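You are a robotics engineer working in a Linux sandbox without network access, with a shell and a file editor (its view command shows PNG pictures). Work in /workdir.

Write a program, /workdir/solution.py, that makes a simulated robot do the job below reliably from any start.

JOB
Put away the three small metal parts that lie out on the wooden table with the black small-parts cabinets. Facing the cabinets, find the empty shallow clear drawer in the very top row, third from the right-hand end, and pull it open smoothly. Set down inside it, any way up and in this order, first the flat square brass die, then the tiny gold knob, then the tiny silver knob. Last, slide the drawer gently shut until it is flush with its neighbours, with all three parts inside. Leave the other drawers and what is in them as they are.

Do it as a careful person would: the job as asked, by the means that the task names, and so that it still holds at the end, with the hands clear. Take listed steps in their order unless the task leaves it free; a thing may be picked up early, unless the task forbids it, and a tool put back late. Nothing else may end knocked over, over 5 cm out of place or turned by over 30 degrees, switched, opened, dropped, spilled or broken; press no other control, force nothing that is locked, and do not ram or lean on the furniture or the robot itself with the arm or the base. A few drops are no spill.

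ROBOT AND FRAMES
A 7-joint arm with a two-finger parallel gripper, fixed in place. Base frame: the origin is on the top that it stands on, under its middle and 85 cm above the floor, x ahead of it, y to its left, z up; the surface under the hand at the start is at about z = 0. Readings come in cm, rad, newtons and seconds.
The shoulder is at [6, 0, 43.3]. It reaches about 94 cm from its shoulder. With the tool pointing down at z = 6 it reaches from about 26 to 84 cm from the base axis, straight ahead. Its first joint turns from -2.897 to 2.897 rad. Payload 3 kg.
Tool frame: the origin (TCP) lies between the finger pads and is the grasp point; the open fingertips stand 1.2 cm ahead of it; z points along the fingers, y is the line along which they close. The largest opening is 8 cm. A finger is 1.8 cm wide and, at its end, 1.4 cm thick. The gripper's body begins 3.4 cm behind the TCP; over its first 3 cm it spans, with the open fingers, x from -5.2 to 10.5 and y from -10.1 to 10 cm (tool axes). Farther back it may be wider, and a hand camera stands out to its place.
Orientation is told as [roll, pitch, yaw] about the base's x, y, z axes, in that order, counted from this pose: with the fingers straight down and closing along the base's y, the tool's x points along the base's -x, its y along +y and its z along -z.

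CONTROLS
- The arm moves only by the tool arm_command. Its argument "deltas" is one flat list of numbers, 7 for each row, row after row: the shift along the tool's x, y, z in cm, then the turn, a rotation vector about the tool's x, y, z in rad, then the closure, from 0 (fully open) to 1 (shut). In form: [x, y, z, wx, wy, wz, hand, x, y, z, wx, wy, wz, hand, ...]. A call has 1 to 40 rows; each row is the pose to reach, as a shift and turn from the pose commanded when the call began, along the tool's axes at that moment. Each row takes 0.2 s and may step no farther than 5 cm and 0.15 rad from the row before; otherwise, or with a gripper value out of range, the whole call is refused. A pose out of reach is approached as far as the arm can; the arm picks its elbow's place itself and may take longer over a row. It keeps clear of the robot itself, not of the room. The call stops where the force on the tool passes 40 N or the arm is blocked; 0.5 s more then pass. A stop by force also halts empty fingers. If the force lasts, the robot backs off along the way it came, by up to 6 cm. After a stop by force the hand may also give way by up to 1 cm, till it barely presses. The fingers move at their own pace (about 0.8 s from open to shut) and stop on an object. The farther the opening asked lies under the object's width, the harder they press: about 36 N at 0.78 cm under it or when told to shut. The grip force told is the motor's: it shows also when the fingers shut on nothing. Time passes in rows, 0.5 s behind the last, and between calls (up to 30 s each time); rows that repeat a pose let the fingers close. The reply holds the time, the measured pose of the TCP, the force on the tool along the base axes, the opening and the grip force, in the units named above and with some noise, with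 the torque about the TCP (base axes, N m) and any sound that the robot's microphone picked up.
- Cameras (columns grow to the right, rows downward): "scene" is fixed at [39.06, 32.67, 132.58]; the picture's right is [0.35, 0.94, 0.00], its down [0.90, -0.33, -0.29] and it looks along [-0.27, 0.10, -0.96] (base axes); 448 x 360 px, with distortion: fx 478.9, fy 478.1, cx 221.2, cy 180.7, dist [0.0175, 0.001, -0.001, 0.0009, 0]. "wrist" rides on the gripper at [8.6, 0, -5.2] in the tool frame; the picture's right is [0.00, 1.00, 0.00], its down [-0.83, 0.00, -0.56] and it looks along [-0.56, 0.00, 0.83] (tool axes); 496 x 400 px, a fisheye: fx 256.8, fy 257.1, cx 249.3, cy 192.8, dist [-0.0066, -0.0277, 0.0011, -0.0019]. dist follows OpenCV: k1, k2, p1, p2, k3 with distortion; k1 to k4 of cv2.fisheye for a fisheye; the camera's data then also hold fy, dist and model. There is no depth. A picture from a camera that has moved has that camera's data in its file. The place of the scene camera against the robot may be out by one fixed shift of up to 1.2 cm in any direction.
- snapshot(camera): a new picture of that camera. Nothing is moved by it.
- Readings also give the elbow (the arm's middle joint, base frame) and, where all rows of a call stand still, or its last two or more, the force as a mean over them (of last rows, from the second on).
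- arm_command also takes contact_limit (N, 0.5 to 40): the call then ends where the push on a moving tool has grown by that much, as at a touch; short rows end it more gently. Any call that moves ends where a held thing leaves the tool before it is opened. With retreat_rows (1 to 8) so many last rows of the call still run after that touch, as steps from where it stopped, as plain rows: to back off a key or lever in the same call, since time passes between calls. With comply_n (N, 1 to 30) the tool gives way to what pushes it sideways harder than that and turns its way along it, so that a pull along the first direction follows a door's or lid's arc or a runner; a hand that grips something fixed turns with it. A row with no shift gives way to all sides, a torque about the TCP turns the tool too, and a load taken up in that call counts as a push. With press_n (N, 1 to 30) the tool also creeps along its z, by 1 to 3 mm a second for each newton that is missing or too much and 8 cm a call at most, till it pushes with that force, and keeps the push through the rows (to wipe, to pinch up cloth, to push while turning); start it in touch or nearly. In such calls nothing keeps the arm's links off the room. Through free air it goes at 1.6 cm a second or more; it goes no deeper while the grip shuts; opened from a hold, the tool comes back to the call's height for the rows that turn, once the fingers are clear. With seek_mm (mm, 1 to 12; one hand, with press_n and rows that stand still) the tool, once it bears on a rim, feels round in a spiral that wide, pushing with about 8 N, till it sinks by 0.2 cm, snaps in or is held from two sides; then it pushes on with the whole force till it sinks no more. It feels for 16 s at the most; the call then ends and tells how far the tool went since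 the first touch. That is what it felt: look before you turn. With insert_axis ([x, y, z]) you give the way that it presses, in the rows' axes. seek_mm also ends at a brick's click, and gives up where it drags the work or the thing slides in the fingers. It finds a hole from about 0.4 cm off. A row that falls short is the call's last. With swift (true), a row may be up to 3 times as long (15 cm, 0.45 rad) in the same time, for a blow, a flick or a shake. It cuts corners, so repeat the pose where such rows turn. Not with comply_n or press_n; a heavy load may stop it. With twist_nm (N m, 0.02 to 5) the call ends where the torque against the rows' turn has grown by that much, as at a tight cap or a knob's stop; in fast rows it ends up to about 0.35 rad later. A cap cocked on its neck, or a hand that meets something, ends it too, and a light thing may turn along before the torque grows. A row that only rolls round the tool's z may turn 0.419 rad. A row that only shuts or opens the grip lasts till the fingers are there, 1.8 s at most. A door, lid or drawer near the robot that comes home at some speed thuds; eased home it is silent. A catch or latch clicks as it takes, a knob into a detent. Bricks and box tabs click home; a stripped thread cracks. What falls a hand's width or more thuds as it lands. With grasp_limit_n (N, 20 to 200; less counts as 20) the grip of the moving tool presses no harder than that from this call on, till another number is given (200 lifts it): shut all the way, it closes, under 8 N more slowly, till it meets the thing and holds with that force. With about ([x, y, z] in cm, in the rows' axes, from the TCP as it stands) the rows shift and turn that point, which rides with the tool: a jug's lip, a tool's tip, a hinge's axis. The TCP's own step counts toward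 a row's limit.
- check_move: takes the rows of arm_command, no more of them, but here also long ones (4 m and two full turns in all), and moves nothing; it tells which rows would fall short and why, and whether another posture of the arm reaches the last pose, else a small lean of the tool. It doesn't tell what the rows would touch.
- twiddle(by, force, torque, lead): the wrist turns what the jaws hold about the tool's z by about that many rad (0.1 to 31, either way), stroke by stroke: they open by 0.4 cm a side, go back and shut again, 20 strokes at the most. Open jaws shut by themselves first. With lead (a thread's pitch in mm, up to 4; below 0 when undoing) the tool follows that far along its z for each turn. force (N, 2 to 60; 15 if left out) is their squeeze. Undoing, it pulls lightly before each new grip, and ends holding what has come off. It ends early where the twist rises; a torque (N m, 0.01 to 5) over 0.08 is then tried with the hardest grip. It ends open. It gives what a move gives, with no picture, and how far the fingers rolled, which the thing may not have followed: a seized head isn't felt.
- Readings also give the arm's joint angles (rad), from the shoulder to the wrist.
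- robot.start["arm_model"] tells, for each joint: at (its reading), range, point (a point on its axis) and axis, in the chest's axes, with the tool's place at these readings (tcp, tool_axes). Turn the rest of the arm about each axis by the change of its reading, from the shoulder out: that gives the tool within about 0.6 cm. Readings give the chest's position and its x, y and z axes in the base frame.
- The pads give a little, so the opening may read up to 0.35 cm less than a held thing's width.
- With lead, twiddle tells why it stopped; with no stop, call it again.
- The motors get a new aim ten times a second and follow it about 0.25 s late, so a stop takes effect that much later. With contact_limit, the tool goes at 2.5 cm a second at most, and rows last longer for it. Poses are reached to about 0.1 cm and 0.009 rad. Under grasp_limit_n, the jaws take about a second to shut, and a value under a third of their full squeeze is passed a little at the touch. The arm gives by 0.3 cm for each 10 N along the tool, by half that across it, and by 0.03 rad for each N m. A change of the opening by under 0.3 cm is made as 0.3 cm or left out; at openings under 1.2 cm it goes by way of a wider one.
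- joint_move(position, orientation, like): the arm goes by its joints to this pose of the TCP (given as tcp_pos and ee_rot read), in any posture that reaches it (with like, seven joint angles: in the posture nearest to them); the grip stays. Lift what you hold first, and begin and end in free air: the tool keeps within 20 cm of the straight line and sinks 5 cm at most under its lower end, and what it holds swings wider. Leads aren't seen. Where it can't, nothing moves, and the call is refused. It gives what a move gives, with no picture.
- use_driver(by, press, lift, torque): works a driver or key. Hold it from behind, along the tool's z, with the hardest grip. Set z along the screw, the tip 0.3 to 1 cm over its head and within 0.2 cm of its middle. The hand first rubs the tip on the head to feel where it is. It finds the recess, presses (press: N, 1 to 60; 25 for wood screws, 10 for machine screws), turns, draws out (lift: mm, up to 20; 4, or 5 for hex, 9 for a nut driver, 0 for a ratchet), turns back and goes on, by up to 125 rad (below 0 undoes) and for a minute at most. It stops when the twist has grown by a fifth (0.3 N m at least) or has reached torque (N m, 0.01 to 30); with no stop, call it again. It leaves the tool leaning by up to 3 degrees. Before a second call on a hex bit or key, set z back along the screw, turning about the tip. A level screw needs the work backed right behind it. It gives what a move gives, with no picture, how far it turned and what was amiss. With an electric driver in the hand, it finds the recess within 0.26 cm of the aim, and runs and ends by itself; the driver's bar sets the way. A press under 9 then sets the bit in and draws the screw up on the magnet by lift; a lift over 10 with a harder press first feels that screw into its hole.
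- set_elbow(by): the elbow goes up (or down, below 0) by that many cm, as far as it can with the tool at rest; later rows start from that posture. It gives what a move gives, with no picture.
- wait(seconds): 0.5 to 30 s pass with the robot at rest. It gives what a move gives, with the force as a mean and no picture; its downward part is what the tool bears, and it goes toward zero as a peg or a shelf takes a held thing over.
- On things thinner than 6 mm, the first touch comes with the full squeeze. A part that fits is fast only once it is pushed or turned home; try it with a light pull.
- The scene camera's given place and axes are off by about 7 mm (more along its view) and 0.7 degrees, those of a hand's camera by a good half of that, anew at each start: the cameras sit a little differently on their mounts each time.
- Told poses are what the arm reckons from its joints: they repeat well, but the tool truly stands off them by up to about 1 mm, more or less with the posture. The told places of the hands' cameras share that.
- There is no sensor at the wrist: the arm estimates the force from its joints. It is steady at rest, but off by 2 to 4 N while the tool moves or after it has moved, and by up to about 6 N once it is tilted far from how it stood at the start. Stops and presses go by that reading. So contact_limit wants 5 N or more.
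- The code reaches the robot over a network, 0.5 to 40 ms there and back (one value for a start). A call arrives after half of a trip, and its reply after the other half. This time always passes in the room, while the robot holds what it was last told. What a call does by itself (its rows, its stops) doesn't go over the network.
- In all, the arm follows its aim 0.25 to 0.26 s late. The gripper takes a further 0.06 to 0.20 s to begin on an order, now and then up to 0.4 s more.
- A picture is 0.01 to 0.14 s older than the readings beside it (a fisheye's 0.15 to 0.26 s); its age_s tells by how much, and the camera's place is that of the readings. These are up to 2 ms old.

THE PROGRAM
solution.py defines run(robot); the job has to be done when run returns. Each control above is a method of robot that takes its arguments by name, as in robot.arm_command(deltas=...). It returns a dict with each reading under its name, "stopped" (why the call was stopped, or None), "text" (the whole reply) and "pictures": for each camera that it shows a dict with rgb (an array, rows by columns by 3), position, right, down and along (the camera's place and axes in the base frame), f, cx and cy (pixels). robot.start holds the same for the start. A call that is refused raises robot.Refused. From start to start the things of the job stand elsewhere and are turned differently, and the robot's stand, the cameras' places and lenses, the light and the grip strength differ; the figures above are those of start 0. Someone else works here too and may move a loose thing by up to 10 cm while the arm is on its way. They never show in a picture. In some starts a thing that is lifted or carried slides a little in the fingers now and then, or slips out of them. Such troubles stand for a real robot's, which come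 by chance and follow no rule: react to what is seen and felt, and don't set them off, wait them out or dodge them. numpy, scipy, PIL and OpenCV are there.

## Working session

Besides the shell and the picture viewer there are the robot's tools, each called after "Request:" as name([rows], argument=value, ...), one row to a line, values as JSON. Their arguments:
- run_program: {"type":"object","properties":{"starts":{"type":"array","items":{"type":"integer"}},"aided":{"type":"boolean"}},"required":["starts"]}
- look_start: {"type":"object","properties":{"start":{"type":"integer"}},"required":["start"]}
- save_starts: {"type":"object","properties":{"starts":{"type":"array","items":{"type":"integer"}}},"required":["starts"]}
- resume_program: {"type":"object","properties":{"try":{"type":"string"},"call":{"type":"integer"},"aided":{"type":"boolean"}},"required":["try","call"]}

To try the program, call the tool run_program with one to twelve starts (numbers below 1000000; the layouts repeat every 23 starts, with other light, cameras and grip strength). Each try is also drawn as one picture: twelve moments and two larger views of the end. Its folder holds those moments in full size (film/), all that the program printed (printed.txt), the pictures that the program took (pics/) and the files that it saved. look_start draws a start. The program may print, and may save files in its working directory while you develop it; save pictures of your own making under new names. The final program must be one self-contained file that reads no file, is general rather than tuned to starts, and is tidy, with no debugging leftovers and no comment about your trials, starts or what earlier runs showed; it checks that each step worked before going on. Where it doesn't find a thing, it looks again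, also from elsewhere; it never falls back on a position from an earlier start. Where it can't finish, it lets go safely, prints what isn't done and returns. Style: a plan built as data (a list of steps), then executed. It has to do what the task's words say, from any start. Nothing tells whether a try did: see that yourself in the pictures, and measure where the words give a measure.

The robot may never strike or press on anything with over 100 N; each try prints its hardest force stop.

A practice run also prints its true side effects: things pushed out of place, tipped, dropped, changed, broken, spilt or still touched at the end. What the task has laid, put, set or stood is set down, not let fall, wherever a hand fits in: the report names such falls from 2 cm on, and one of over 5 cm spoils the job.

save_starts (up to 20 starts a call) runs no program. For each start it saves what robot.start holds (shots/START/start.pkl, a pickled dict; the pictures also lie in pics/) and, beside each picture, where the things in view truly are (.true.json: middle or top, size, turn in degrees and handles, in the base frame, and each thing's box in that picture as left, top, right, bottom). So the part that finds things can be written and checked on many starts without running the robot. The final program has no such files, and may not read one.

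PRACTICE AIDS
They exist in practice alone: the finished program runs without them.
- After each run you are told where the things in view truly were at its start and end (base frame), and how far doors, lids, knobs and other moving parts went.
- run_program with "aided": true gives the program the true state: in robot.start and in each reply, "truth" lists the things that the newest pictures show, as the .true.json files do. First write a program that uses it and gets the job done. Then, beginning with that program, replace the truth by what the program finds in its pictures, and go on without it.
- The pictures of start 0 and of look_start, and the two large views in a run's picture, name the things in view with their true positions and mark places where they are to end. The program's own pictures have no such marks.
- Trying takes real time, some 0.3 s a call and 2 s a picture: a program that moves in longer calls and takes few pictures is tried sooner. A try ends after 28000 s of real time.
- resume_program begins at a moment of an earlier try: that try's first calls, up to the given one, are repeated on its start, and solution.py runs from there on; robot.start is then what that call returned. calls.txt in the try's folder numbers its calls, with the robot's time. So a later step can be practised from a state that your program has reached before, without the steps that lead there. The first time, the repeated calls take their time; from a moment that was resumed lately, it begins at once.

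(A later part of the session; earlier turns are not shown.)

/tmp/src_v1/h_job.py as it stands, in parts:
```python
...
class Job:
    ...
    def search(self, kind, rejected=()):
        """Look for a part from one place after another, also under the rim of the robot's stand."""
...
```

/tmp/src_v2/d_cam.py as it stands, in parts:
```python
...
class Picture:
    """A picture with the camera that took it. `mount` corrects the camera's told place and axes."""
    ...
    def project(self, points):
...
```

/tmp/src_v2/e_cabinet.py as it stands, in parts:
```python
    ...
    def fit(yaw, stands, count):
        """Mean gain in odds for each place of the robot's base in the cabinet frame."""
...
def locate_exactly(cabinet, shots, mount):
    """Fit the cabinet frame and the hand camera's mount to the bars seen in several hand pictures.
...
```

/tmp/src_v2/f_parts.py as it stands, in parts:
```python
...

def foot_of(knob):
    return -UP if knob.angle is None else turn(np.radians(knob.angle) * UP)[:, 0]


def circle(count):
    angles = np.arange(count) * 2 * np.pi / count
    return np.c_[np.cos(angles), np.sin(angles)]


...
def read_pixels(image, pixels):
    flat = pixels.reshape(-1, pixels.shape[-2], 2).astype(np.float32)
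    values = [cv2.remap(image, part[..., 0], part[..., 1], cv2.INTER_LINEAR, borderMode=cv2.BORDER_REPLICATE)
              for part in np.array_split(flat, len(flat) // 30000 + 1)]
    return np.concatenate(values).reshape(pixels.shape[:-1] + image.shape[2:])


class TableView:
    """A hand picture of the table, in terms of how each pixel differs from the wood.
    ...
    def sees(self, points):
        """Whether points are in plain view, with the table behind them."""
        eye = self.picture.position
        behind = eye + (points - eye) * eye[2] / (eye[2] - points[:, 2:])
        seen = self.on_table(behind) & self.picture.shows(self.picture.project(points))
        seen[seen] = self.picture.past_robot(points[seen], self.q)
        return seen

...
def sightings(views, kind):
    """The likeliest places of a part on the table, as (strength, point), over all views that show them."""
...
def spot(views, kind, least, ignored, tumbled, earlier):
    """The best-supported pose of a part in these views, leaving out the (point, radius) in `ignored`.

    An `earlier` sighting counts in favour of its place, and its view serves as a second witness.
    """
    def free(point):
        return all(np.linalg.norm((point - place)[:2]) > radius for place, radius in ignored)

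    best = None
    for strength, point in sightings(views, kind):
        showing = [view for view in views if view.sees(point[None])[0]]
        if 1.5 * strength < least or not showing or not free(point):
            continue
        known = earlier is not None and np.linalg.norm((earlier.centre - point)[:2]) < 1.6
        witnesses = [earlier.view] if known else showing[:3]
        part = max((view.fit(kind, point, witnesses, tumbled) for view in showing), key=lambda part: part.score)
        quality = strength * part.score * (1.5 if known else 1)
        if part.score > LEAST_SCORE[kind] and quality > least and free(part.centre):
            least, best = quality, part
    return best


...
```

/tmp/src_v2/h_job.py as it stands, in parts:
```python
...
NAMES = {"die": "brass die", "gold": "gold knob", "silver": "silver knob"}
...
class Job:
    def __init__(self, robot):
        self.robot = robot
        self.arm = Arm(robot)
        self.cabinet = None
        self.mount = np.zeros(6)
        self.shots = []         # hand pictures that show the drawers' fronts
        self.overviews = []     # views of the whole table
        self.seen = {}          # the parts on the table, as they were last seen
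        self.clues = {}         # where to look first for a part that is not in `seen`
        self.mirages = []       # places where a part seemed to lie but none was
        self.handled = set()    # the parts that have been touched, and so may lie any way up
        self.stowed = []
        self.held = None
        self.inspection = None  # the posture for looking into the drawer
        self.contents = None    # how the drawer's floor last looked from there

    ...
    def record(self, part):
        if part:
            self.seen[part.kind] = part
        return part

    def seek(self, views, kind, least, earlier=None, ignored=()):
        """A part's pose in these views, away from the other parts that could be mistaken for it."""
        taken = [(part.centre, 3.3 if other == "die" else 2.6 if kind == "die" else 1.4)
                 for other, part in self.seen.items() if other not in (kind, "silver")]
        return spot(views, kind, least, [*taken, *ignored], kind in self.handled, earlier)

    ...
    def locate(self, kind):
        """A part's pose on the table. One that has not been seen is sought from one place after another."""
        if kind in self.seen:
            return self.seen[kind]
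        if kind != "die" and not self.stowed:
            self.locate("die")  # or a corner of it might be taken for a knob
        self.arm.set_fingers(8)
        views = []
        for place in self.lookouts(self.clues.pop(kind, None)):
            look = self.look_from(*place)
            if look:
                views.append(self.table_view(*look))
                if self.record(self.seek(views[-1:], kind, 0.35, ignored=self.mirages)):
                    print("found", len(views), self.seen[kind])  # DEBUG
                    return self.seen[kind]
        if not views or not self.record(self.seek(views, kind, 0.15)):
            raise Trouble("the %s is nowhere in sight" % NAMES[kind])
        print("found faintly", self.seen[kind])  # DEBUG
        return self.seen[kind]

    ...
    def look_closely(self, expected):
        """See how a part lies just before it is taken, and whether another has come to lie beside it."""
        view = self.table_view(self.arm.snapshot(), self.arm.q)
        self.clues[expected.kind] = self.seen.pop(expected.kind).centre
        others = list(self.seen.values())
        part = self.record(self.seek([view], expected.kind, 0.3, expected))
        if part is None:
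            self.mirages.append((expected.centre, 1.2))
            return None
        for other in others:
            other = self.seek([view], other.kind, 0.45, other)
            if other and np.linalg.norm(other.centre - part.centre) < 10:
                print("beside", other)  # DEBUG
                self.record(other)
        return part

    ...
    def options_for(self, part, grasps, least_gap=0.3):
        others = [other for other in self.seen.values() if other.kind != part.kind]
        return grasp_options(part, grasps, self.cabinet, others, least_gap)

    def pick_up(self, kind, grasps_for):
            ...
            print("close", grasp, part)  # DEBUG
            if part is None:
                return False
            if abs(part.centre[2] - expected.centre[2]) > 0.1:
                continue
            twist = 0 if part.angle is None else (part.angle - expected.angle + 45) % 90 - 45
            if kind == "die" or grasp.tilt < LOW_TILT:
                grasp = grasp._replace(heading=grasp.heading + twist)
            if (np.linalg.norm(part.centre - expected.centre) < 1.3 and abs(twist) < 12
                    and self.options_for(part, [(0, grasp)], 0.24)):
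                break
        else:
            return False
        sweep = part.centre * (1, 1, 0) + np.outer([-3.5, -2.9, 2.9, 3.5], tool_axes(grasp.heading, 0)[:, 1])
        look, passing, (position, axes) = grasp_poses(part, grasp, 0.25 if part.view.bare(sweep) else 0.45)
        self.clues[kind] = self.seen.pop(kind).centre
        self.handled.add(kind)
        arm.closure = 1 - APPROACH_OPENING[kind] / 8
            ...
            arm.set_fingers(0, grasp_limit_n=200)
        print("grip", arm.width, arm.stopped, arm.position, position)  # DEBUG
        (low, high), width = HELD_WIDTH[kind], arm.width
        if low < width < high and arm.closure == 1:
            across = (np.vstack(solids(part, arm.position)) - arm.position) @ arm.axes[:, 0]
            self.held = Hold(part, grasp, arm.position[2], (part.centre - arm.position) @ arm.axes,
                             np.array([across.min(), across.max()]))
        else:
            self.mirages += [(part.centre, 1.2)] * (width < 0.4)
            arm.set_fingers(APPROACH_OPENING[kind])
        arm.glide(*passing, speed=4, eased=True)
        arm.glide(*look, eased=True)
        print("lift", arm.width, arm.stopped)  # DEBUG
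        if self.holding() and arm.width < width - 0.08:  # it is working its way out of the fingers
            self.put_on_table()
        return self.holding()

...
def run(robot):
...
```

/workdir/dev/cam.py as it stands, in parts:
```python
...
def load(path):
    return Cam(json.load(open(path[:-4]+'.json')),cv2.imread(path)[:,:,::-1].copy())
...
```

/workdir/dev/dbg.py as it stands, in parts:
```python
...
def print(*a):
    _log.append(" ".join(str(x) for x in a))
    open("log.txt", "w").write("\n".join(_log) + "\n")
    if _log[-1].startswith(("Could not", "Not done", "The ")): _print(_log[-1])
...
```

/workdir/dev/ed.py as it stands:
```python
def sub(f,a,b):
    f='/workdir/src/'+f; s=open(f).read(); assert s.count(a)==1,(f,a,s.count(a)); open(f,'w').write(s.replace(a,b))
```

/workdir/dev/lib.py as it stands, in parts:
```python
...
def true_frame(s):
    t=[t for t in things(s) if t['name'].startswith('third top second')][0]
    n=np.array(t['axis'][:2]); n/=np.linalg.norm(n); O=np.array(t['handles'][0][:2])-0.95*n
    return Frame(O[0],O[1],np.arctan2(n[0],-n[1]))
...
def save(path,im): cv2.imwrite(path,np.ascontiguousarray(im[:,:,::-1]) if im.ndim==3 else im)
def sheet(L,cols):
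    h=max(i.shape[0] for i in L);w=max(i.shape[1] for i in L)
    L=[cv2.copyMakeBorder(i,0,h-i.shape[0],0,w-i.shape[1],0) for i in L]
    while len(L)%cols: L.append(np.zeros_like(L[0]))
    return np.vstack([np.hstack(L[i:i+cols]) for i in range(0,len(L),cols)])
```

View /tmp/s.png

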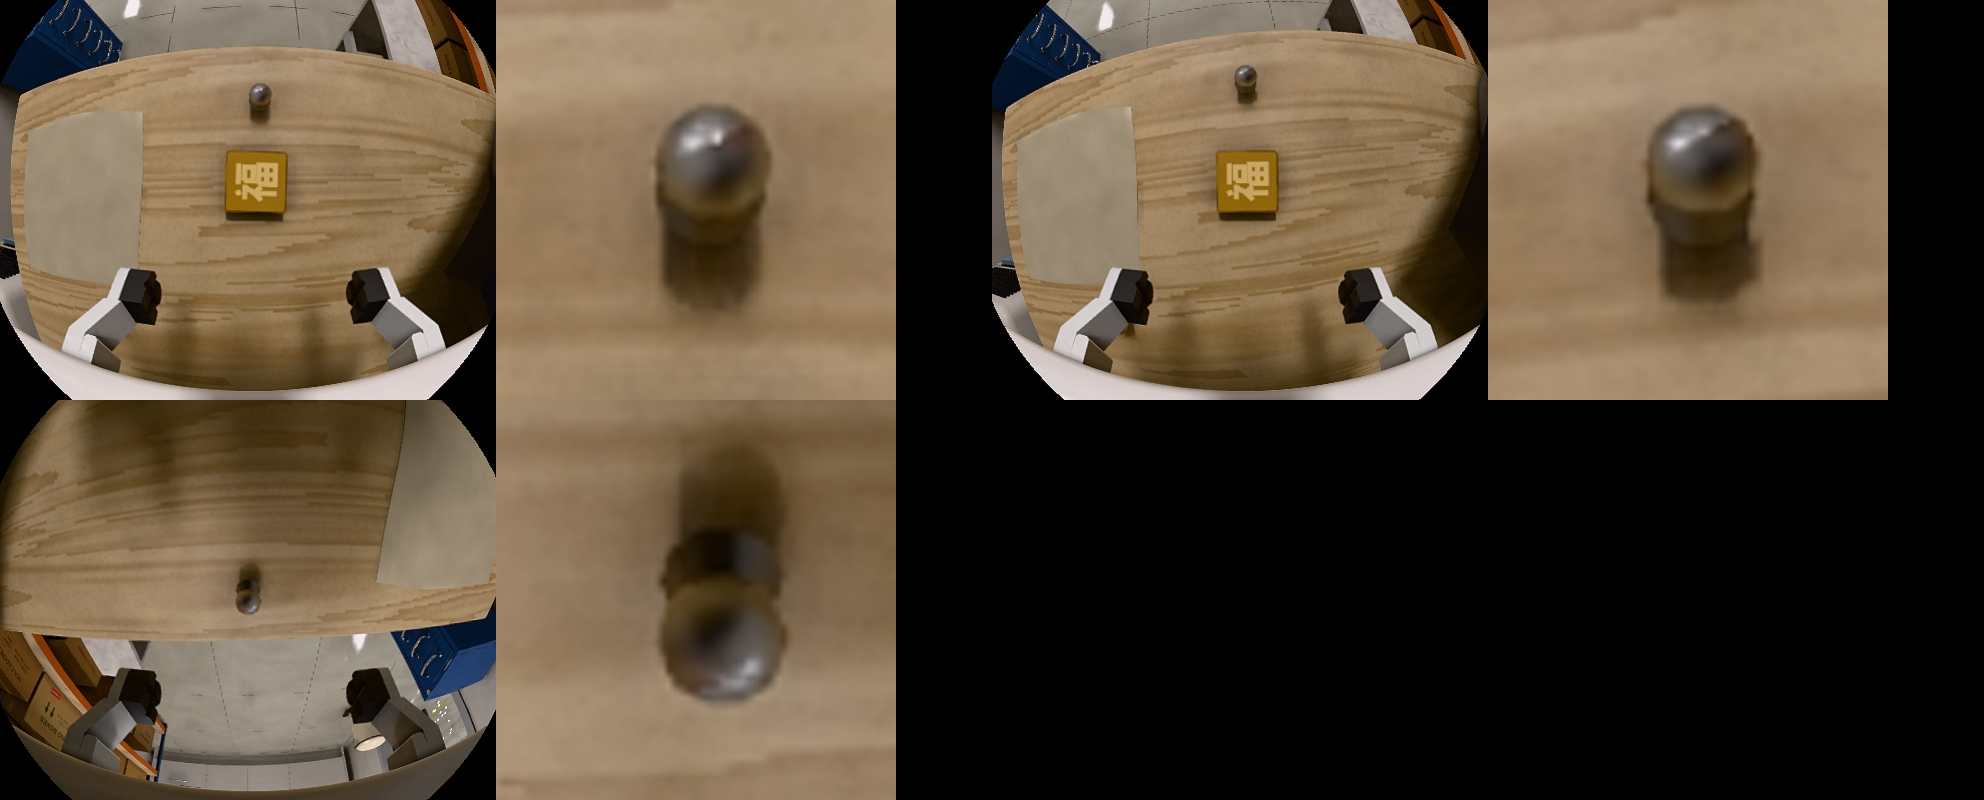

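```bash
cd /workdir && cat dev/reg.py; ls runs | tr '\n' ' '; ls runs/031_start119; nproc
```

```text
import sys,time; sys.path.insert(0,'/workdir/dev')
from lib import *
from multiprocessing import Pool
P=pickle.load(open('/workdir/dev/parts.pkl','rb')); P[20].insert(1,('k',[8.4,10.0,1.1],0))
def one(run):
    S=pickle.load(open(f'/workdir/runs/{run}/shots.pkl','rb')); s=int(run.split('start')[1])%23
    F,m,n=locate_exactly(true_frame(s),[x[0] for x in S[:5]],np.zeros(6))
    V=[TableView(Picture(x[0],m),x[1],F) for x in S[2:5]]
    seen={}; out=run
    for k in NAMES:
        p=spot(V,k,0.3,[(q.centre,3.3 if o=='die' else 1.4) for o,q in seen.items()],False,None)
        if p:
            seen[k]=p; e=min(np.linalg.norm(p.centre[:2]-t[1][:2]) for t in P[s] if (t[0]=='brass die')==(k=='die'))
            out+=f' | {k} err {e:.2f} z {p.centre[2]:.2f} sc {p.score:.2f}'
        else: out+=f' | {k} none'
    return out
if __name__=='__main__':
    runs=[os.path.basename(d) for a in sys.argv[1:] for d in sorted(glob.glob(f'/workdir/runs/{a}*'))]
    with Pool(4) as p: print('\n'.join(p.map(one,runs)))
002_start1 004_start3 005_start3 007_start2 007_start20 008_start3 009_start3 010_start6 011_start3 012_start0 012_start12 012_start18 012_start2 013_start11 013_start12 013_start18 013_start20 013_start33 013_start4 013_start45 013_start7 014_start3 015_start0 015_start1 015_start12 015_start18 015_start9 016_start7 017_start43 018_start43 019_start43 020_start43 021_start43 022_start43 023_start43 024_start43 025_start43 026_start20 026_start6 026_start7 027_start2 027_start20 028_start19 028_start2 028_start5 028_start66 029_start1 029_start3 029_start9 030_start13 030_start22 030_start3 031_start115 031_start116 031_start117 031_start119 031_start121 031_start122 031_start123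 031_start125 calls.txt
film
film.png
hops.txt
log.txt
pics
printed.txt
shots.pkl
solution.py
2
```

```bash
cd /workdir && cat > dev/t3.py <<'E'
from lib import *
import re
from multiprocessing import Pool
def one(run):
    d=f'/workdir/runs/{run}'
    if not os.path.exists(d+'/shots.pkl') or not os.path.exists(d+'/log.txt'): return []
    S=pickle.load(open(d+'/shots.pkl','rb')); s=int(run.split('start')[1])%23
    lines=[]
    for l in open(d+'/log.txt').read().split('\n'):
        if l.startswith('       ') and lines: lines[-1]+=l
        else: lines.append(l)
    try: F,m,n=locate_exactly(true_frame(s),[x[0] for x in S[:5]],np.zeros(6))
    except Exception: return []
    if n<40: return []
    known={}
    for i,l in enumerate(lines):
        if l.startswith(('close','found')):
            r=re.search(r"Part\(kind='(gold|silver)', centre=array\(\[([^\]]*)\]",l)
            if r:
                k=max(j for j,x in enumerate(S) if x[3]<=i)
                known[k]=(r[1],np.array([float(v) for v in r[2].split(',')]),l[:5])
    out=[]
    for k,(kind,c,how) in known.items():
        V=TableView(Picture(S[k][0],m),S[k][1],F); row=[]
        for kk in('gold','silver'):
            cand=[(st,p) for st,p in sightings([V],kk) if np.linalg.norm((p-c)[:2])<2.2 and V.sees(p[None])[0]]
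            if not cand: row+= [0,0,0]; continue
            st,p=cand[0]; P=V.fit(kk,p,[V],c[2]<1)
            row+=[st,P.score,np.linalg.norm((P.centre-c)[:2])]
        out.append((run,k,kind,how,c[2],np.linalg.norm(V.picture.position-c),*row))
    return out
if __name__=='__main__':
    runs=[os.path.basename(d) for a in sys.argv[1:] for d in sorted(glob.glob(f'/workdir/runs/{a}*'))]
    with Pool(2) as p: R=sum(p.map(one,runs),[])
    pickle.dump(R,open('/tmp/t3.pkl','wb'))
    for r in sorted(R,key=lambda r:r[2]): print('%-13s %2d %-6s %s z%.1f d%2.0f | gold st %.2f sc %.2f off %.1f | silver st %.2f sc %.2f off %.1f'%r)
E
cd dev && time python3 t3.py 026 028 029 030 031
```

```text
026_start20    7 gold   found z1.4 d36 | gold st 0.85 sc 0.77 off 0.0 | silver st 0.32 sc 0.57 off 0.0
026_start20    9 gold   found z1.4 d34 | gold st 0.78 sc 0.56 off 0.0 | silver st 0.00 sc 0.00 off 0.0
026_start6    12 gold   close z1.4 d15 | gold st 1.30 sc 0.84 off 0.1 | silver st 0.00 sc 0.00 off 0.0
026_start7     6 gold   found z1.4 d48 | gold st 0.83 sc 0.71 off 0.0 | silver st 0.47 sc 0.58 off 3.7
026_start7     7 gold   close z1.4 d19 | gold st 1.30 sc 0.65 off 0.0 | silver st 0.00 sc 0.00 off 0.0
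026_start7     8 gold   found z1.4 d26 | gold st 1.20 sc 0.84 off 0.0 | silver st 0.00 sc 0.00 off 0.0
026_start7    16 gold   close z1.4 d16 | gold st 1.20 sc 0.81 off 0.1 | silver st 0.00 sc 0.00 off 0.0
026_start7    17 gold   close z1.4 d14 | gold st 1.27 sc 0.69 off 0.1 | silver st 0.00 sc 0.00 off 0.0
028_start19    5 gold   found z1.4 d30 | gold st 1.24 sc 0.72 off 0.0 | silver st 0.00 sc 0.00 off 0.0
028_start19    6 gold   close z1.4 d20 | gold st 1.28 sc 0.72 off 0.0 | silver st 0.00 sc 0.00 off 0.0
028_start19    7 gold   found z1.4 d27 | gold st 1.28 sc 0.81 off 0.0 | silver st 0.38 sc 0.43 off 0.0
028_start19   12 gold   close z1.4 d15 | gold st 1.23 sc 0.73 off 0.1 | silver st 0.22 sc 0.42 off 0.1
028_start2    29 gold   close z1.4 d18 | gold st 1.30 sc 0.76 off 0.1 | silver st 0.17 sc 0.49 off 0.1
028_start2    30 gold   close z1.4 d16 | gold st 1.30 sc 0.80 off 0.1 | silver st 0.25 sc 0.47 off 0.1
028_start5    10 gold   close z1.4 d16 | gold st 1.30 sc 0.77 off 0.0 | silver st 0.00 sc 0.00 off 0.0
028_start66    6 gold   found z1.4 d52 | gold st 0.44 sc 0.79 off 0.0 | silver st 0.73 sc 0.63 off 0.0
028_start66    7 gold   found z1.4 d30 | gold st 0.99 sc 0.82 off 0.0 | silver st 1.22 sc 0.61 off 0.1
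028_start66   12 gold   found z1.4 d24 | gold st 1.19 sc 0.69 off 0.0 | silver st 0.44 sc 0.46 off 0.9
028_start66   17 gold   close z1.4 d17 | gold st 1.12 sc 0.81 off 0.1 | silver st 0.00 sc 0.00 off 0.0
029_start1     5 gold   close z1.4 d15 | gold st 1.30 sc 0.83 off 0.0 | silver st 0.00 sc 0.00 off 0.0
029_start1     6 gold   found z1.4 d27 | gold st 1.28 sc 0.88 off 0.0 | silver st 0.19 sc 0.57 off 0.0
029_start3     5 gold   close z1.4 d16 | gold st 1.30 sc 0.91 off 0.0 | silver st 0.54 sc 0.60 off 0.0
029_start3     6 gold   found z1.4 d27 | gold st 1.27 sc 0.80 off 0.0 | silver st 0.00 sc 0.00 off 0.0
029_start9     4 gold   close z1.4 d16 | gold st 1.30 sc 0.91 off 0.0 | silver st 0.00 sc 0.00 off 0.0
029_start9     5 gold   found z1.4 d27 | gold st 1.27 sc 0.78 off 0.0 | silver st 0.00 sc 0.00 off 0.0
030_start13    5 gold   close z1.4 d18 | gold st 1.09 sc 0.87 off 0.0 | silver st 0.00 sc 0.00 off 0.0
030_start13    6 gold   found z0.8 d28 | gold st 1.27 sc 0.88 off 0.0 | silver st 0.00 sc 0.00 off 0.0
030_start13   13 gold   close z0.8 d16 | gold st 1.30 sc 0.92 off 0.1 | silver st 0.00 sc 0.00 off 0.0
030_start22    5 gold   close z1.4 d15 | gold st 1.30 sc 0.81 off 0.0 | silver st 0.00 sc 0.00 off 0.0
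030_start22    6 gold   found z1.4 d27 | gold st 1.28 sc 0.86 off 0.0 | silver st 0.00 sc 0.00 off 0.0
030_start22   13 gold   close z1.4 d16 | gold st 1.30 sc 0.88 off 0.0 | silver st 0.00 sc 0.00 off 0.0
030_start3     5 gold   close z1.4 d16 | gold st 1.30 sc 0.91 off 0.0 | silver st 0.48 sc 0.61 off 0.0
030_start3     6 gold   found z0.8 d28 | gold st 1.27 sc 0.90 off 0.0 | silver st 0.20 sc 0.53 off 0.1
030_start3    13 gold   close z0.8 d16 | gold st 1.30 sc 0.95 off 0.1 | silver st 0.19 sc 0.58 off 0.1
031_start115   8 gold   close z1.4 d16 | gold st 1.30 sc 0.80 off 0.0 | silver st 0.21 sc 0.46 off 0.0
031_start116   9 gold   close z1.4 d16 | gold st 1.30 sc 0.85 off 0.2 | silver st 0.22 sc 0.52 off 0.1
031_start117  17 gold   close z1.4 d15 | gold st 1.30 sc 0.89 off 0.0 | silver st 0.00 sc 0.00 off 0.0
031_start119  13 gold   found z1.4 d36 | gold st 0.78 sc 0.77 off 0.1 | silver st 0.00 sc 0.00 off 0.0
031_start119  14 gold   close z1.4 d15 | gold st 1.30 sc 0.86 off 0.1 | silver st 0.00 sc 0.00 off 0.0
031_start121  12 gold   close z1.4 d15 | gold st 1.19 sc 0.82 off 0.1 | silver st 0.00 sc 0.00 off 0.0
031_start122   5 gold   found z1.4 d30 | gold st 1.24 sc 0.72 off 0.0 | silver st 0.00 sc 0.00 off 0.0
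031_start122   6 gold   close z1.4 d21 | gold st 1.30 sc 0.69 off 0.0 | silver st 0.47 sc 0.41 off 0.9
031_start122   7 gold   found z1.4 d30 | gold st 1.24 sc 0.70 off 0.0 | silver st 0.00 sc 0.00 off 0.0
031_start122  12 gold   found z0.8 d24 | gold st 1.30 sc 0.79 off 0.0 | silver st 0.00 sc 0.00 off 0.0
031_start122  42 gold   close z1.4 d18 | gold st 1.30 sc 0.90 off 0.1 | silver st 0.45 sc 0.63 off 0.1
031_start122  43 gold   close z1.4 d18 | gold st 1.30 sc 0.89 off 0.1 | silver st 0.29 sc 0.57 off 0.1
031_start123   9 gold   close z1.4 d15 | gold st 1.30 sc 0.82 off 0.1 | silver st 0.00 sc 0.00 off 0.0
031_start125   8 gold   close z1.4 d16 | gold st 1.30 sc 0.80 off 0.0 | silver st 0.00 sc 0.00 off 0.0
026_start6     5 silver found z1.4 d43 | gold st 0.00 sc 0.00 off 0.0 | silver st 1.04 sc 0.95 off 0.0
026_start6     6 silver close z1.4 d19 | gold st 0.00 sc 0.00 off 0.0 | silver st 1.24 sc 0.73 off 0.0
026_start6     7 silver found z1.4 d26 | gold st 0.00 sc 0.00 off 0.0 | silver st 0.97 sc 0.69 off 0.0
026_start6    14 silver close z1.4 d14 | gold st 0.53 sc 0.48 off 0.1 | silver st 1.06 sc 0.67 off 0.1
026_start7     9 silver found z1.4 d40 | gold st 0.00 sc 0.00 off 0.0 | silver st 0.84 sc 0.75 off 0.0
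026_start7    10 silver close z1.4 d19 | gold st 0.44 sc 0.50 off 0.0 | silver st 1.08 sc 0.72 off 0.0
026_start7    11 silver found z1.4 d26 | gold st 0.00 sc 0.00 off 0.0 | silver st 0.96 sc 0.70 off 0.0
026_start7    19 silver close z1.4 d16 | gold st 0.00 sc 0.00 off 0.0 | silver st 1.07 sc 0.65 off 0.1
028_start19   14 silver close z1.4 d15 | gold st 0.00 sc 0.00 off 0.0 | silver st 1.16 sc 0.62 off 0.1
028_start2     5 silver found z1.4 d30 | gold st 0.00 sc 0.00 off 0.0 | silver st 0.95 sc 0.74 off 0.0
028_start2    14 silver found z1.4 d24 | gold st 0.00 sc 0.00 off 0.0 | silver st 0.96 sc 0.75 off 0.0
028_start2    32 silver close z1.4 d18 | gold st 0.00 sc 0.00 off 0.0 | silver st 1.22 sc 0.65 off 0.1
028_start2    33 silver found z1.4 d27 | gold st 0.00 sc 0.00 off 0.0 | silver st 1.11 sc 0.71 off 0.0
028_start2    34 silver close z1.4 d17 | gold st 0.00 sc 0.00 off 0.0 | silver st 1.30 sc 0.66 off 0.1
028_start2    36 silver found z0.8 d38 | gold st 0.00 sc 0.00 off 0.0 | silver st 1.05 sc 0.71 off 0.2
028_start2    37 silver found z0.8 d54 | gold st 0.00 sc 0.00 off 0.0 | silver st 0.71 sc 0.65 off 0.1
028_start2    38 silver found z1.4 d48 | gold st 0.00 sc 0.00 off 0.0 | silver st 0.96 sc 0.75 off 0.1
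028_start5    12 silver close z1.4 d16 | gold st 0.00 sc 0.00 off 0.0 | silver st 1.11 sc 0.70 off 0.1
028_start66   19 silver close z1.4 d16 | gold st 0.00 sc 0.00 off 0.0 | silver st 1.12 sc 0.68 off 0.1
029_start1     7 silver close z1.4 d15 | gold st 0.00 sc 0.00 off 0.0 | silver st 1.09 sc 0.83 off 0.0
029_start3     7 silver close z1.4 d16 | gold st 0.00 sc 0.00 off 0.0 | silver st 0.99 sc 0.72 off 0.0
029_start3    16 silver found z1.4 d40 | gold st 0.00 sc 0.00 off 0.0 | silver st 0.00 sc 0.00 off 0.0
029_start9     6 silver close z1.4 d16 | gold st 0.00 sc 0.00 off 0.0 | silver st 1.22 sc 0.75 off 0.0
030_start13    7 silver close z1.4 d16 | gold st 0.00 sc 0.00 off 0.0 | silver st 1.08 sc 0.62 off 0.0
030_start13    8 silver found z0.8 d28 | gold st 0.00 sc 0.00 off 0.0 | silver st 1.16 sc 0.65 off 0.0
030_start13   15 silver close z0.8 d16 | gold st 0.00 sc 0.00 off 0.0 | silver st 1.30 sc 0.55 off 0.1
030_start13   16 silver close z0.8 d16 | gold st 0.00 sc 0.00 off 0.0 | silver st 1.30 sc 0.53 off 0.8
030_start22    7 silver close z1.4 d15 | gold st 0.00 sc 0.00 off 0.0 | silver st 1.08 sc 0.74 off 0.0
030_start22    8 silver found z1.4 d26 | gold st 0.00 sc 0.00 off 0.0 | silver st 0.62 sc 0.58 off 0.0
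030_start22   15 silver close z0.8 d15 | gold st 0.00 sc 0.00 off 0.0 | silver st 0.79 sc 0.51 off 0.0
030_start22   16 silver close z0.8 d15 | gold st 0.00 sc 0.00 off 0.0 | silver st 0.76 sc 0.52 off 0.1
030_start3     7 silver close z1.4 d16 | gold st 0.00 sc 0.00 off 0.0 | silver st 0.87 sc 0.72 off 0.0
030_start3     8 silver found z0.8 d28 | gold st 0.66 sc 0.59 off 1.7 | silver st 0.98 sc 0.67 off 0.0
030_start3    15 silver close z0.8 d16 | gold st 0.34 sc 0.47 off 0.1 | silver st 1.26 sc 0.67 off 0.1
031_start115  10 silver close z1.4 d16 | gold st 0.00 sc 0.00 off 0.0 | silver st 0.99 sc 0.72 off 0.0
031_start116  11 silver close z1.4 d17 | gold st 0.00 sc 0.00 off 0.0 | silver st 1.23 sc 0.78 off 0.1
031_start117   5 silver found z1.4 d29 | gold st 0.00 sc 0.00 off 0.0 | silver st 1.16 sc 0.82 off 0.0
031_start117  12 silver found z1.4 d23 | gold st 0.00 sc 0.00 off 0.0 | silver st 1.20 sc 0.83 off 0.0
031_start117  19 silver close z1.4 d17 | gold st 0.00 sc 0.00 off 0.0 | silver st 1.09 sc 0.70 off 0.0
031_start119  16 silver close z1.4 d16 | gold st 0.45 sc 0.50 off 0.1 | silver st 1.17 sc 0.72 off 0.1
031_start121   5 silver found z1.4 d43 | gold st 0.00 sc 0.00 off 0.0 | silver st 1.03 sc 0.82 off 0.0
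031_start121   6 silver close z1.4 d19 | gold st 0.00 sc 0.00 off 0.0 | silver st 1.12 sc 0.73 off 0.0
031_start121   7 silver found z1.4 d26 | gold st 0.00 sc 0.00 off 0.0 | silver st 0.90 sc 0.63 off 0.0
031_start121  14 silver close z1.4 d15 | gold st 0.19 sc 0.52 off 0.1 | silver st 1.19 sc 0.76 off 0.1
031_start122  13 silver found z1.4 d42 | gold st 0.38 sc 0.61 off 1.2 | silver st 0.87 sc 0.72 off 0.0
031_start122  18 silver found z1.4 d42 | gold st 0.21 sc 0.63 off 1.3 | silver st 0.78 sc 0.72 off 0.0
031_start122  23 silver found z1.4 d42 | gold st 0.00 sc 0.00 off 0.0 | silver st 0.80 sc 0.74 off 0.0
031_start122  28 silver found z1.4 d42 | gold st 0.00 sc 0.00 off 0.0 | silver st 0.78 sc 0.72 off 0.0
031_start122  35 silver found z1.4 d42 | gold st 0.00 sc 0.00 off 0.0 | silver st 0.83 sc 0.77 off 0.0
031_start122  36 silver close z1.4 d21 | gold st 0.00 sc 0.00 off 0.0 | silver st 1.13 sc 0.75 off 0.0
031_start122  37 silver found z1.4 d27 | gold st 0.00 sc 0.00 off 0.0 | silver st 1.21 sc 0.80 off 0.0
031_start122  45 silver close z1.4 d16 | gold st 0.39 sc 0.53 off 0.1 | silver st 1.15 sc 0.75 off 0.1
031_start123  11 silver close z1.4 d15 | gold st 0.00 sc 0.00 off 0.0 | silver st 1.10 sc 0.69 off 0.1
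031_start125  10 silver close z1.4 d15 | gold st 0.00 sc 0.00 off 0.0 | silver st 1.16 sc 0.71 off 0.0
real	0m14.687s
user	0m27.760s
sys	0m0.708s
```

```bash
cd /workdir && cp -r src /tmp/src_v3 && cat > /tmp/p.py <<'E'
import sys; sys.path.insert(0,'dev')
from ed import sub
sub('f_parts.py','''    An `earlier` sighting counts in favour of its place, and its view serves as a second witness.
    """
    def free(point):
        return all(np.linalg.norm((point - place)[:2]) > radius for place, radius in ignored)

    best = None
    for strength, point in sightings(views, kind):
        showing = [view for view in views if view.sees(point[None])[0]]
        if 1.5 * strength < least or not showing or not free(point):
            continue
''','''    An `earlier` sighting counts in favour of its place, and its view serves as a second witness.
    The silver knob's foot and shadow look yellowish, so they are not taken for the gold knob.
    """
    def free(point):
        return all(np.linalg.norm((point - place)[:2]) > radius for place, radius in ignored)

    best, rivals = None, sightings(views, "silver") if kind == "gold" else []
    for strength, point in sightings(views, kind):
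        showing = [view for view in views if view.sees(point[None])[0]]
        outdone = any(rival > 1.35 * strength and np.linalg.norm(place - point) < 2 for rival, place in rivals)
        if 1.5 * strength < least or not showing or outdone or not free(point):
            continue
''')
sub('h_job.py','''        self.mirages = []       # places where a part seemed to lie but none was
''','''        self.mirages = {kind: [] for kind in NAMES}  # places where a part seemed to lie but did not
''')
sub('h_job.py','''        if part:
            self.seen[part.kind] = part
        return part
''','''        """Note where a part lies, and forget any other that was thought to lie there."""
        if part:
            for other in list(self.seen.values()):
                if np.linalg.norm(other.centre - part.centre) < 1.3:
                    del self.seen[other.kind]
            self.seen[part.kind] = part
        return part
''')
sub('h_job.py','ignored=self.mirages))','ignored=self.mirages[kind]))')
sub('h_job.py','self.mirages.append((expected.centre, 1.2))','self.mirages[expected.kind].append((expected.centre, 1.2))')
sub('h_job.py','self.mirages += [(part.centre, 1.2)] * (width < 0.4)\n','''if width < 0.4:
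                self.mirages[kind].append((part.centre, 1.2))
''')
sub('h_job.py','''        for other in others:
            other = self.seek([view], other.kind, 0.45, other)
            if other and np.linalg.norm(other.centre - part.centre) < 10:
''','''        for earlier in others:
            other = self.seek([view], earlier.kind, 0.45, earlier)
            if other and 1.3 < apart(other, part) < 10 and apart(other, earlier) < 12:
''')
sub('f_parts.py','''def foot_of(knob):''','''def apart(part, other):
    return np.linalg.norm(part.centre - other.centre)


def foot_of(knob):''')
sub('h_job.py','if np.linalg.norm(other.centre - part.centre) < 1.3:','if apart(other, part) < 1.3:')
sub('h_job.py','''            if (np.linalg.norm(part.centre - expected.centre) < 1.3 and abs(twist) < 12
                    and self.options_for(part, [(0, grasp)], 0.24)):''','''            if apart(part, expected) < 1.3 and abs(twist) < 12 and self.options_for(part, [(0, grasp)], 0.24):''')
E
python3 /tmp/p.py && cat > dev/t4.py <<'E'
from lib import *
S=pickle.load(open('/workdir/runs/031_start119/shots.pkl','rb'))
F,m,n=locate_exactly(true_frame(4),[x[0] for x in S[:5]],np.zeros(6))
for k in (7,9):
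    V=TableView(Picture(S[k][0],m),S[k][1],F)
    print(sightings([V],'gold'),'\n',sightings([V],'silver')[:2])
    print(spot([V],'gold',0.3,[(np.array([26,25.3,.6]),3.3)],False,None))
E
cd dev && python3 t4.py | cut -c1-400
```

```text
[(np.float64(1.128931874814241), array([24.24, 25.69,  1.45])), (np.float64(0.9604889874297067), array([26.57, 27.19,  1.45])), (np.float64(0.9413241303485375), array([28.92, 21.89,  1.45])), (np.float64(0.8034114964342347), array([28.06, 24.86,  1.45])), (np.float64(0.7494901055875033), array([10.91, 16.52,  1.45]))] 
 [(np.float64(0.972077224565589), array([29.98, 20.84,  1.45])), (np.float64(0.45205240664274804), array([25.94, 25.28,  1.45]))]
Part(kind='gold', centre=array([29.18, 21.65,  1.45]), angle=None, score=np.float32(0.6000267), view=<TableView object at 0x7fbc30ecaf90>)
[(np.float64(1.1398132987644363), array([25.29, 28.46,  1.45])), (np.float64(0.9893587361211359), array([27.21, 26.55,  1.45])), (np.float64(0.9308035477347998), array([25.52, 24.43,  1.45])), (np.float64(0.8890906624172046), array([10.68, 19.7 ,  1.45])), (np.float64(0.8788094601193488), array([23.6 , 26.33,  1.45]))] 
 [(np.float64(0.9664315762727158), array([29.98, 20.84,  1.45])), (np.float64(0.5684219754260519), array([25.08, 26.55,  1.45]))]
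None
```

```bash
cd /workdir && cat > dev/t2.py <<'E'
from lib import *
S=pickle.load(open('/workdir/runs/028_start66/shots.pkl','rb'))
F,m,n=locate_exactly(true_frame(20),[x[0] for x in S[:5]],np.zeros(6))
L=[]
for i in (6,7,12):
    V=TableView(Picture(S[i][0],m),S[i][1],F)
    p=spot([V],'gold',0.2,[],False,None)
    g=sightings([V],'gold'); s=sightings([V],'silver')
    print(i,p and p[:4]); print(g[:3]); print(s[:3])
    c=np.array([8.4,10.0,1.45]) if i<12 else p.centre
    px=V.picture.project(c).astype(int)
    im=S[i][0]['rgb']
    L.append(im.copy())
    x,y=np.clip(px,30,[466,370])
    L.append(cv2.resize(im[y-30:y+30,x-30:x+30],(400,400),interpolation=cv2.INTER_CUBIC))
save('/tmp/s.png',sheet(L,4))
E
cd dev && python3 t2.py | sed 's/np.float64//g; s/array//g' | cut -c1-250
```

```text
6 ('gold', ([29.74, -4.  ,  1.45]), None, np.float32(0.57872164))
[((0.6726951301163003), ([30.02, -4.35,  1.45])), ((0.5727335080459236), ([30.93, -0.45,  1.45])), ((0.48458134984110707), ([32.12, -2.85,  1.45]))]
[((0.7297121944245347), ([8.74, 8.88, 1.45])), ((0.46482476585383664), ([10.84,  7.37,  1.45])), ((0.448811314408236), ([ 7.54, 11.28,  1.45]))]
7 ('gold', ([8.67, 9.8 , 1.45]), None, np.float32(0.8217907))
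[((0.9910782878103873), ([8.74, 9.78, 1.45])), ((0.4152409255756182), ([13.52, -5.23,  1.45])), ((0.4026122302121082), ([14.73,  1.37,  1.45]))]
[((1.2228781333288403), ([ 7.84, 11.28,  1.45])), ((1.1603391917488475), ([9.94, 8.57, 1.45])), ((0.4701051770290636), ([12.93,  2.87,  1.45]))]
12 ('gold', ([16.88,  9.55,  1.45]), None, np.float32(0.69338584))
[((1.192440468332042), ([17.74,  9.16,  1.45])), ((0.4550222210262134), ([29.74,  8.85,  1.45])), ((0.448352049083611), ([13.22, -4.63,  1.45]))]
[((1.1319974959051715), ([8.14, 9.78, 1.45])), ((0.6187086519987689), ([33.34, 10.04,  1.45])), ((0.4606021180232644), ([12.62, -2.53,  1.45]))]
```

View /tmp/s.png

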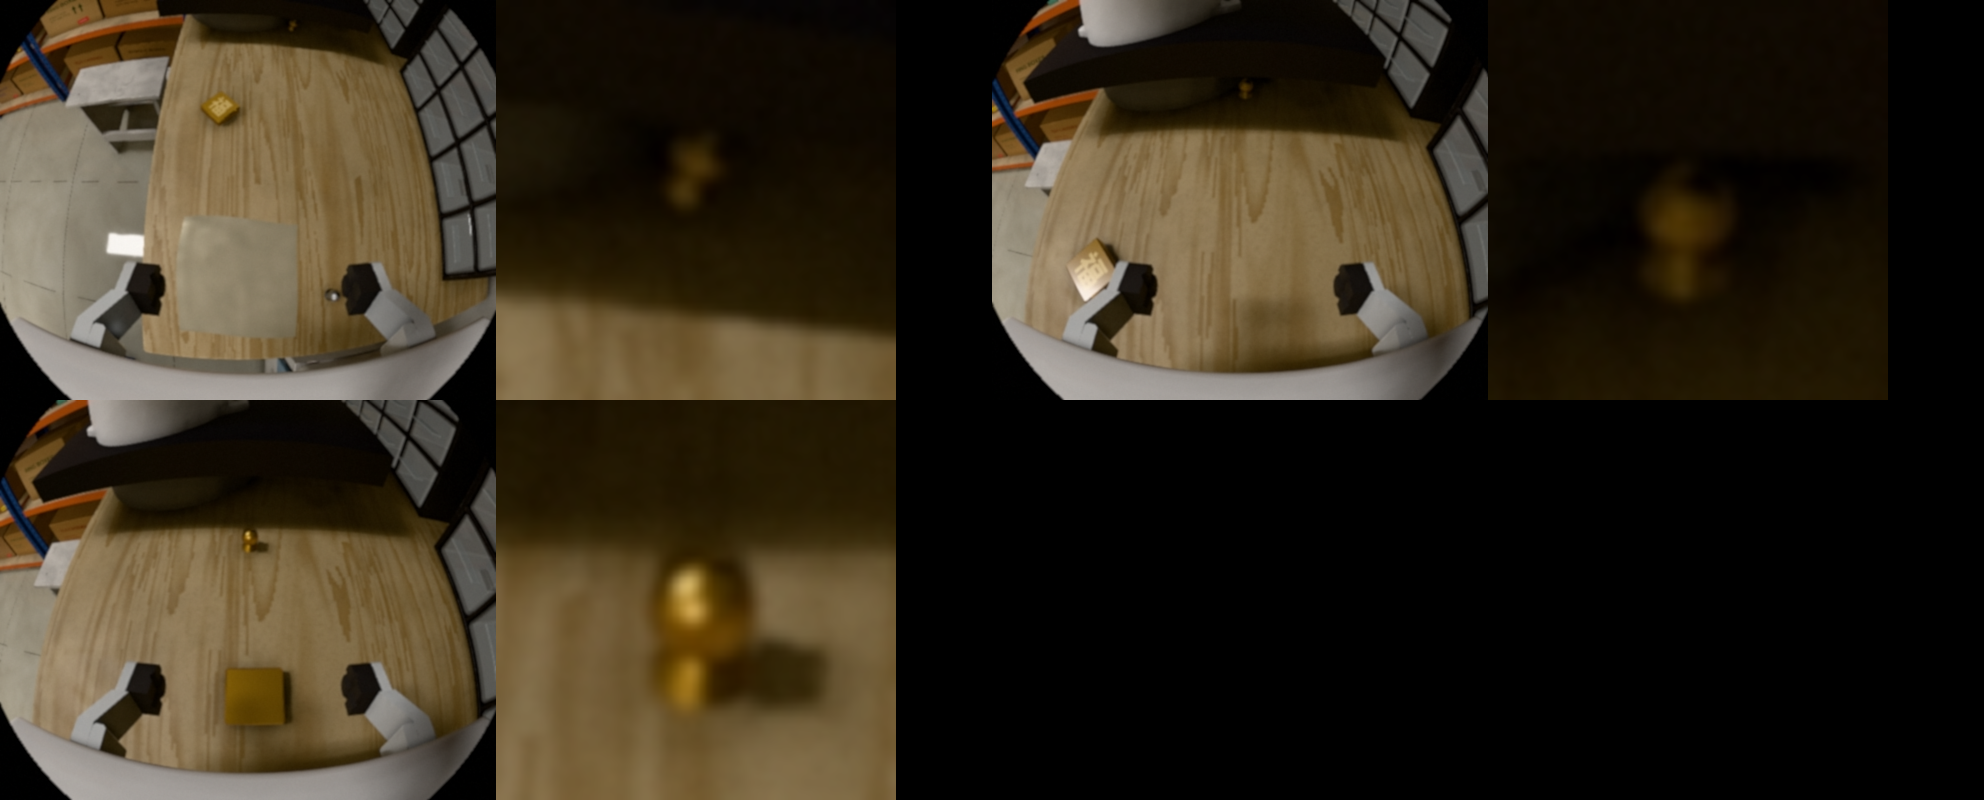

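```bash
cd /workdir && cat > dev/t5.py <<'E'
from lib import *
import re
from multiprocessing import Pool
def tint(V,P):
    pic=V.picture; sc=pic.focal[0]/np.linalg.norm(P.centre-pic.position)
    px=pic.project(P.centre)+sc*np.vstack([r*circle(n) for r,n in((.15,4),(.35,10),(.55,16))])
    v=read_pixels(V.looks,px[None])[0]
    b=v[v[:,1].argsort()[-10:]]
    return np.median(v[:,0]),np.median(b[:,0]),np.percentile(v[:,0],20),np.ptp(v[:,1])
def one(run):
    d=f'/workdir/runs/{run}'
    if not os.path.exists(d+'/shots.pkl') or not os.path.exists(d+'/log.txt'): return []
    S=pickle.load(open(d+'/shots.pkl','rb')); s=int(run.split('start')[1])%23
    lines=[]
    for l in open(d+'/log.txt').read().split('\n'):
        if l.startswith('       ') and lines: lines[-1]+=l
        else: lines.append(l)
    try: F,m,n=locate_exactly(true_frame(s),[x[0] for x in S[:5]],np.zeros(6))
    except Exception: return []
    if n<40: return []
    known={}
    for i,l in enumerate(lines):
        if l.startswith(('close','found')):
            r=re.search(r"Part\(kind='(gold|silver)', centre=array\(\[([^\]]*)\]",l)
            if r:
                k=max(j for j,x in enumerate(S) if x[3]<=i)
                known[k,r[1]]=(r[1],np.array([float(v) for v in r[2].split(',')]),l[:5])
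        if l.startswith('seen'):
            for r in re.finditer(r"Part\(kind='(gold|silver)', centre=array\(\[([^\]]*)\]",l):
                for k in (2,3,4): known[k,r[1]]=(r[1],np.array([float(v) for v in r[2].split(',')]),l[:4])
    if run=='031_start119':
        for k in (7,9): known[k,'silver']=('silver',np.array([29.9,21,1.45]),'x')
    out=[]
    for (k,_),(kind,c,how) in known.items():
        V=TableView(Picture(S[k][0],m),S[k][1],F)
        cand=[(st,p) for st,p in sightings([V],'gold') if np.linalg.norm((p-c)[:2])<2.2 and V.sees(p[None])[0]]
        if not cand: continue
        st,p=cand[0]; P=V.fit('gold',p,[V],c[2]<1)
        out.append((run,k,kind,how,c[2],np.linalg.norm(V.picture.position-c),st,P.score,np.linalg.norm((P.centre-c)[:2]),*tint(V,P)))
    return out
if __name__=='__main__':
    runs=[os.path.basename(d) for a in sys.argv[1:] for d in sorted(glob.glob(f'/workdir/runs/{a}*'))]
    with Pool(2) as p: R=sum(p.map(one,runs),[])
    R=sorted(R,key=lambda r:(r[2],r[10]))
    g=[r for r in R if r[2]=='gold']; s=[r for r in R if r[2]!='gold']
    print(len(g),len(s))
    for r in g[:14]+s: print('%-13s %2d %-6s %-5s z%.1f d%2.0f | st %.2f sc %.2f off %.1f | med %.2f bright %.2f p20 %.2f ptp %.2f'%r)
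    print(np.min([r[9:] for r in g],0))
E
cd dev && time python3 t5.py 015 026 028 029 030 031
```

```text
119 18
026_start7     2 gold   seen  z1.4 d52 | st 0.56 sc 0.66 off 0.5 | med 0.40 bright 0.25 p20 -0.01 ptp 1.03
031_start122   2 gold   seen  z1.4 d53 | st 0.47 sc 0.59 off 0.6 | med 0.01 bright 0.33 p20 -0.32 ptp 1.49
026_start7     6 gold   found z1.4 d48 | st 0.83 sc 0.71 off 0.0 | med 0.78 bright 0.54 p20 0.36 ptp 0.83
028_start19    2 gold   seen  z1.4 d53 | st 0.57 sc 0.69 off 0.1 | med 0.69 bright 0.62 p20 0.44 ptp 0.76
028_start66    6 gold   found z1.4 d52 | st 0.44 sc 0.79 off 0.0 | med 0.48 bright 0.64 p20 0.29 ptp 0.71
015_start0     3 gold   seen  z1.4 d50 | st 0.94 sc 0.80 off 0.2 | med 0.99 bright 0.73 p20 0.72 ptp 0.64
026_start20    4 gold   seen  z0.8 d52 | st 0.57 sc 0.78 off 1.1 | med 0.63 bright 0.76 p20 0.43 ptp 1.07
028_start19    4 gold   seen  z1.4 d49 | st 0.79 sc 0.69 off 0.1 | med 0.87 bright 0.77 p20 0.51 ptp 0.78
030_start3     4 gold   seen  z1.4 d43 | st 1.05 sc 0.83 off 0.1 | med 1.13 bright 0.77 p20 0.70 ptp 0.62
015_start9     2 gold   seen  z1.4 d54 | st 0.88 sc 0.85 off 0.3 | med 1.12 bright 0.80 p20 0.83 ptp 0.83
015_start18    2 gold   seen  z1.4 d39 | st 0.85 sc 0.79 off 0.0 | med 0.79 bright 0.81 p20 0.49 ptp 1.23
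015_start18    3 gold   seen  z1.4 d35 | st 0.71 sc 0.72 off 0.1 | med 0.76 bright 0.81 p20 0.43 ptp 1.61
031_start122   3 gold   seen  z1.4 d46 | st 0.57 sc 0.70 off 0.0 | med 0.95 bright 0.83 p20 0.62 ptp 1.34
030_start3     3 gold   seen  z1.4 d41 | st 1.07 sc 0.88 off 0.0 | med 1.28 bright 0.85 p20 0.81 ptp 0.69
031_start122  45 silver close z1.4 d16 | st 0.39 sc 0.53 off 0.1 | med -1.11 bright -1.28 p20 -1.31 ptp 2.20
031_start119  16 silver close z1.4 d16 | st 0.45 sc 0.50 off 0.1 | med -1.13 bright -1.22 p20 -1.37 ptp 1.86
031_start121  14 silver close z1.4 d15 | st 0.19 sc 0.52 off 0.1 | med -1.16 bright -1.20 p20 -1.36 ptp 2.60
031_start122   4 silver seen  z1.4 d45 | st 0.46 sc 0.56 off 0.1 | med -1.08 bright -1.15 p20 -1.35 ptp 1.65
026_start7    10 silver close z1.4 d19 | st 0.44 sc 0.50 off 0.0 | med -1.04 bright -1.14 p20 -1.66 ptp 2.41
026_start6    14 silver close z1.4 d14 | st 0.53 sc 0.48 off 0.1 | med -0.89 bright -1.07 p20 -1.18 ptp 2.23
030_start3    15 silver close z0.8 d16 | st 0.34 sc 0.47 off 0.1 | med -0.94 bright -0.96 p20 -1.56 ptp 2.29
030_start3     8 silver found z0.8 d28 | st 0.66 sc 0.59 off 1.7 | med 0.53 bright -0.71 p20 -0.67 ptp 0.90
031_start122  13 silver found z1.4 d42 | st 0.38 sc 0.61 off 1.2 | med -0.21 bright -0.26 p20 -0.29 ptp 0.90
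031_start122  18 silver found z1.4 d42 | st 0.21 sc 0.63 off 1.3 | med -0.23 bright -0.24 p20 -0.29 ptp 0.79
029_start3     2 silver seen  z1.4 d46 | st 0.43 sc 0.58 off 0.9 | med -0.04 bright -0.05 p20 -0.11 ptp 1.09
030_start22    2 silver seen  z1.4 d44 | st 0.40 sc 0.51 off 0.9 | med -0.18 bright -0.05 p20 -0.35 ptp 1.31
030_start22    3 silver seen  z1.4 d39 | st 0.71 sc 0.62 off 0.9 | med 0.04 bright -0.03 p20 -0.04 ptp 1.18
029_start9     3 silver seen  z1.4 d50 | st 0.42 sc 0.58 off 1.0 | med -0.03 bright 0.04 p20 -0.14 ptp 1.20
015_start9     3 silver seen  z1.4 d50 | st 0.40 sc 0.55 off 0.5 | med -0.04 bright 0.04 p20 -0.12 ptp 1.02
015_start18   10 silver close z1.4 d16 | st 0.81 sc 0.51 off 0.7 | med 0.61 bright 0.11 p20 0.04 ptp 0.83
031_start119   7 silver x     z1.4 d17 | st 0.94 sc 0.60 off 1.0 | med 0.46 bright 0.16 p20 0.03 ptp 0.74
030_start13    3 silver seen  z1.4 d35 | st 0.61 sc 0.66 off 1.3 | med 0.42 bright 0.23 p20 0.20 ptp 0.26
[ 0.01  0.25 -0.32  0.45]
real	0m24.754s
user	0m47.461s
sys	0m1.192s
```

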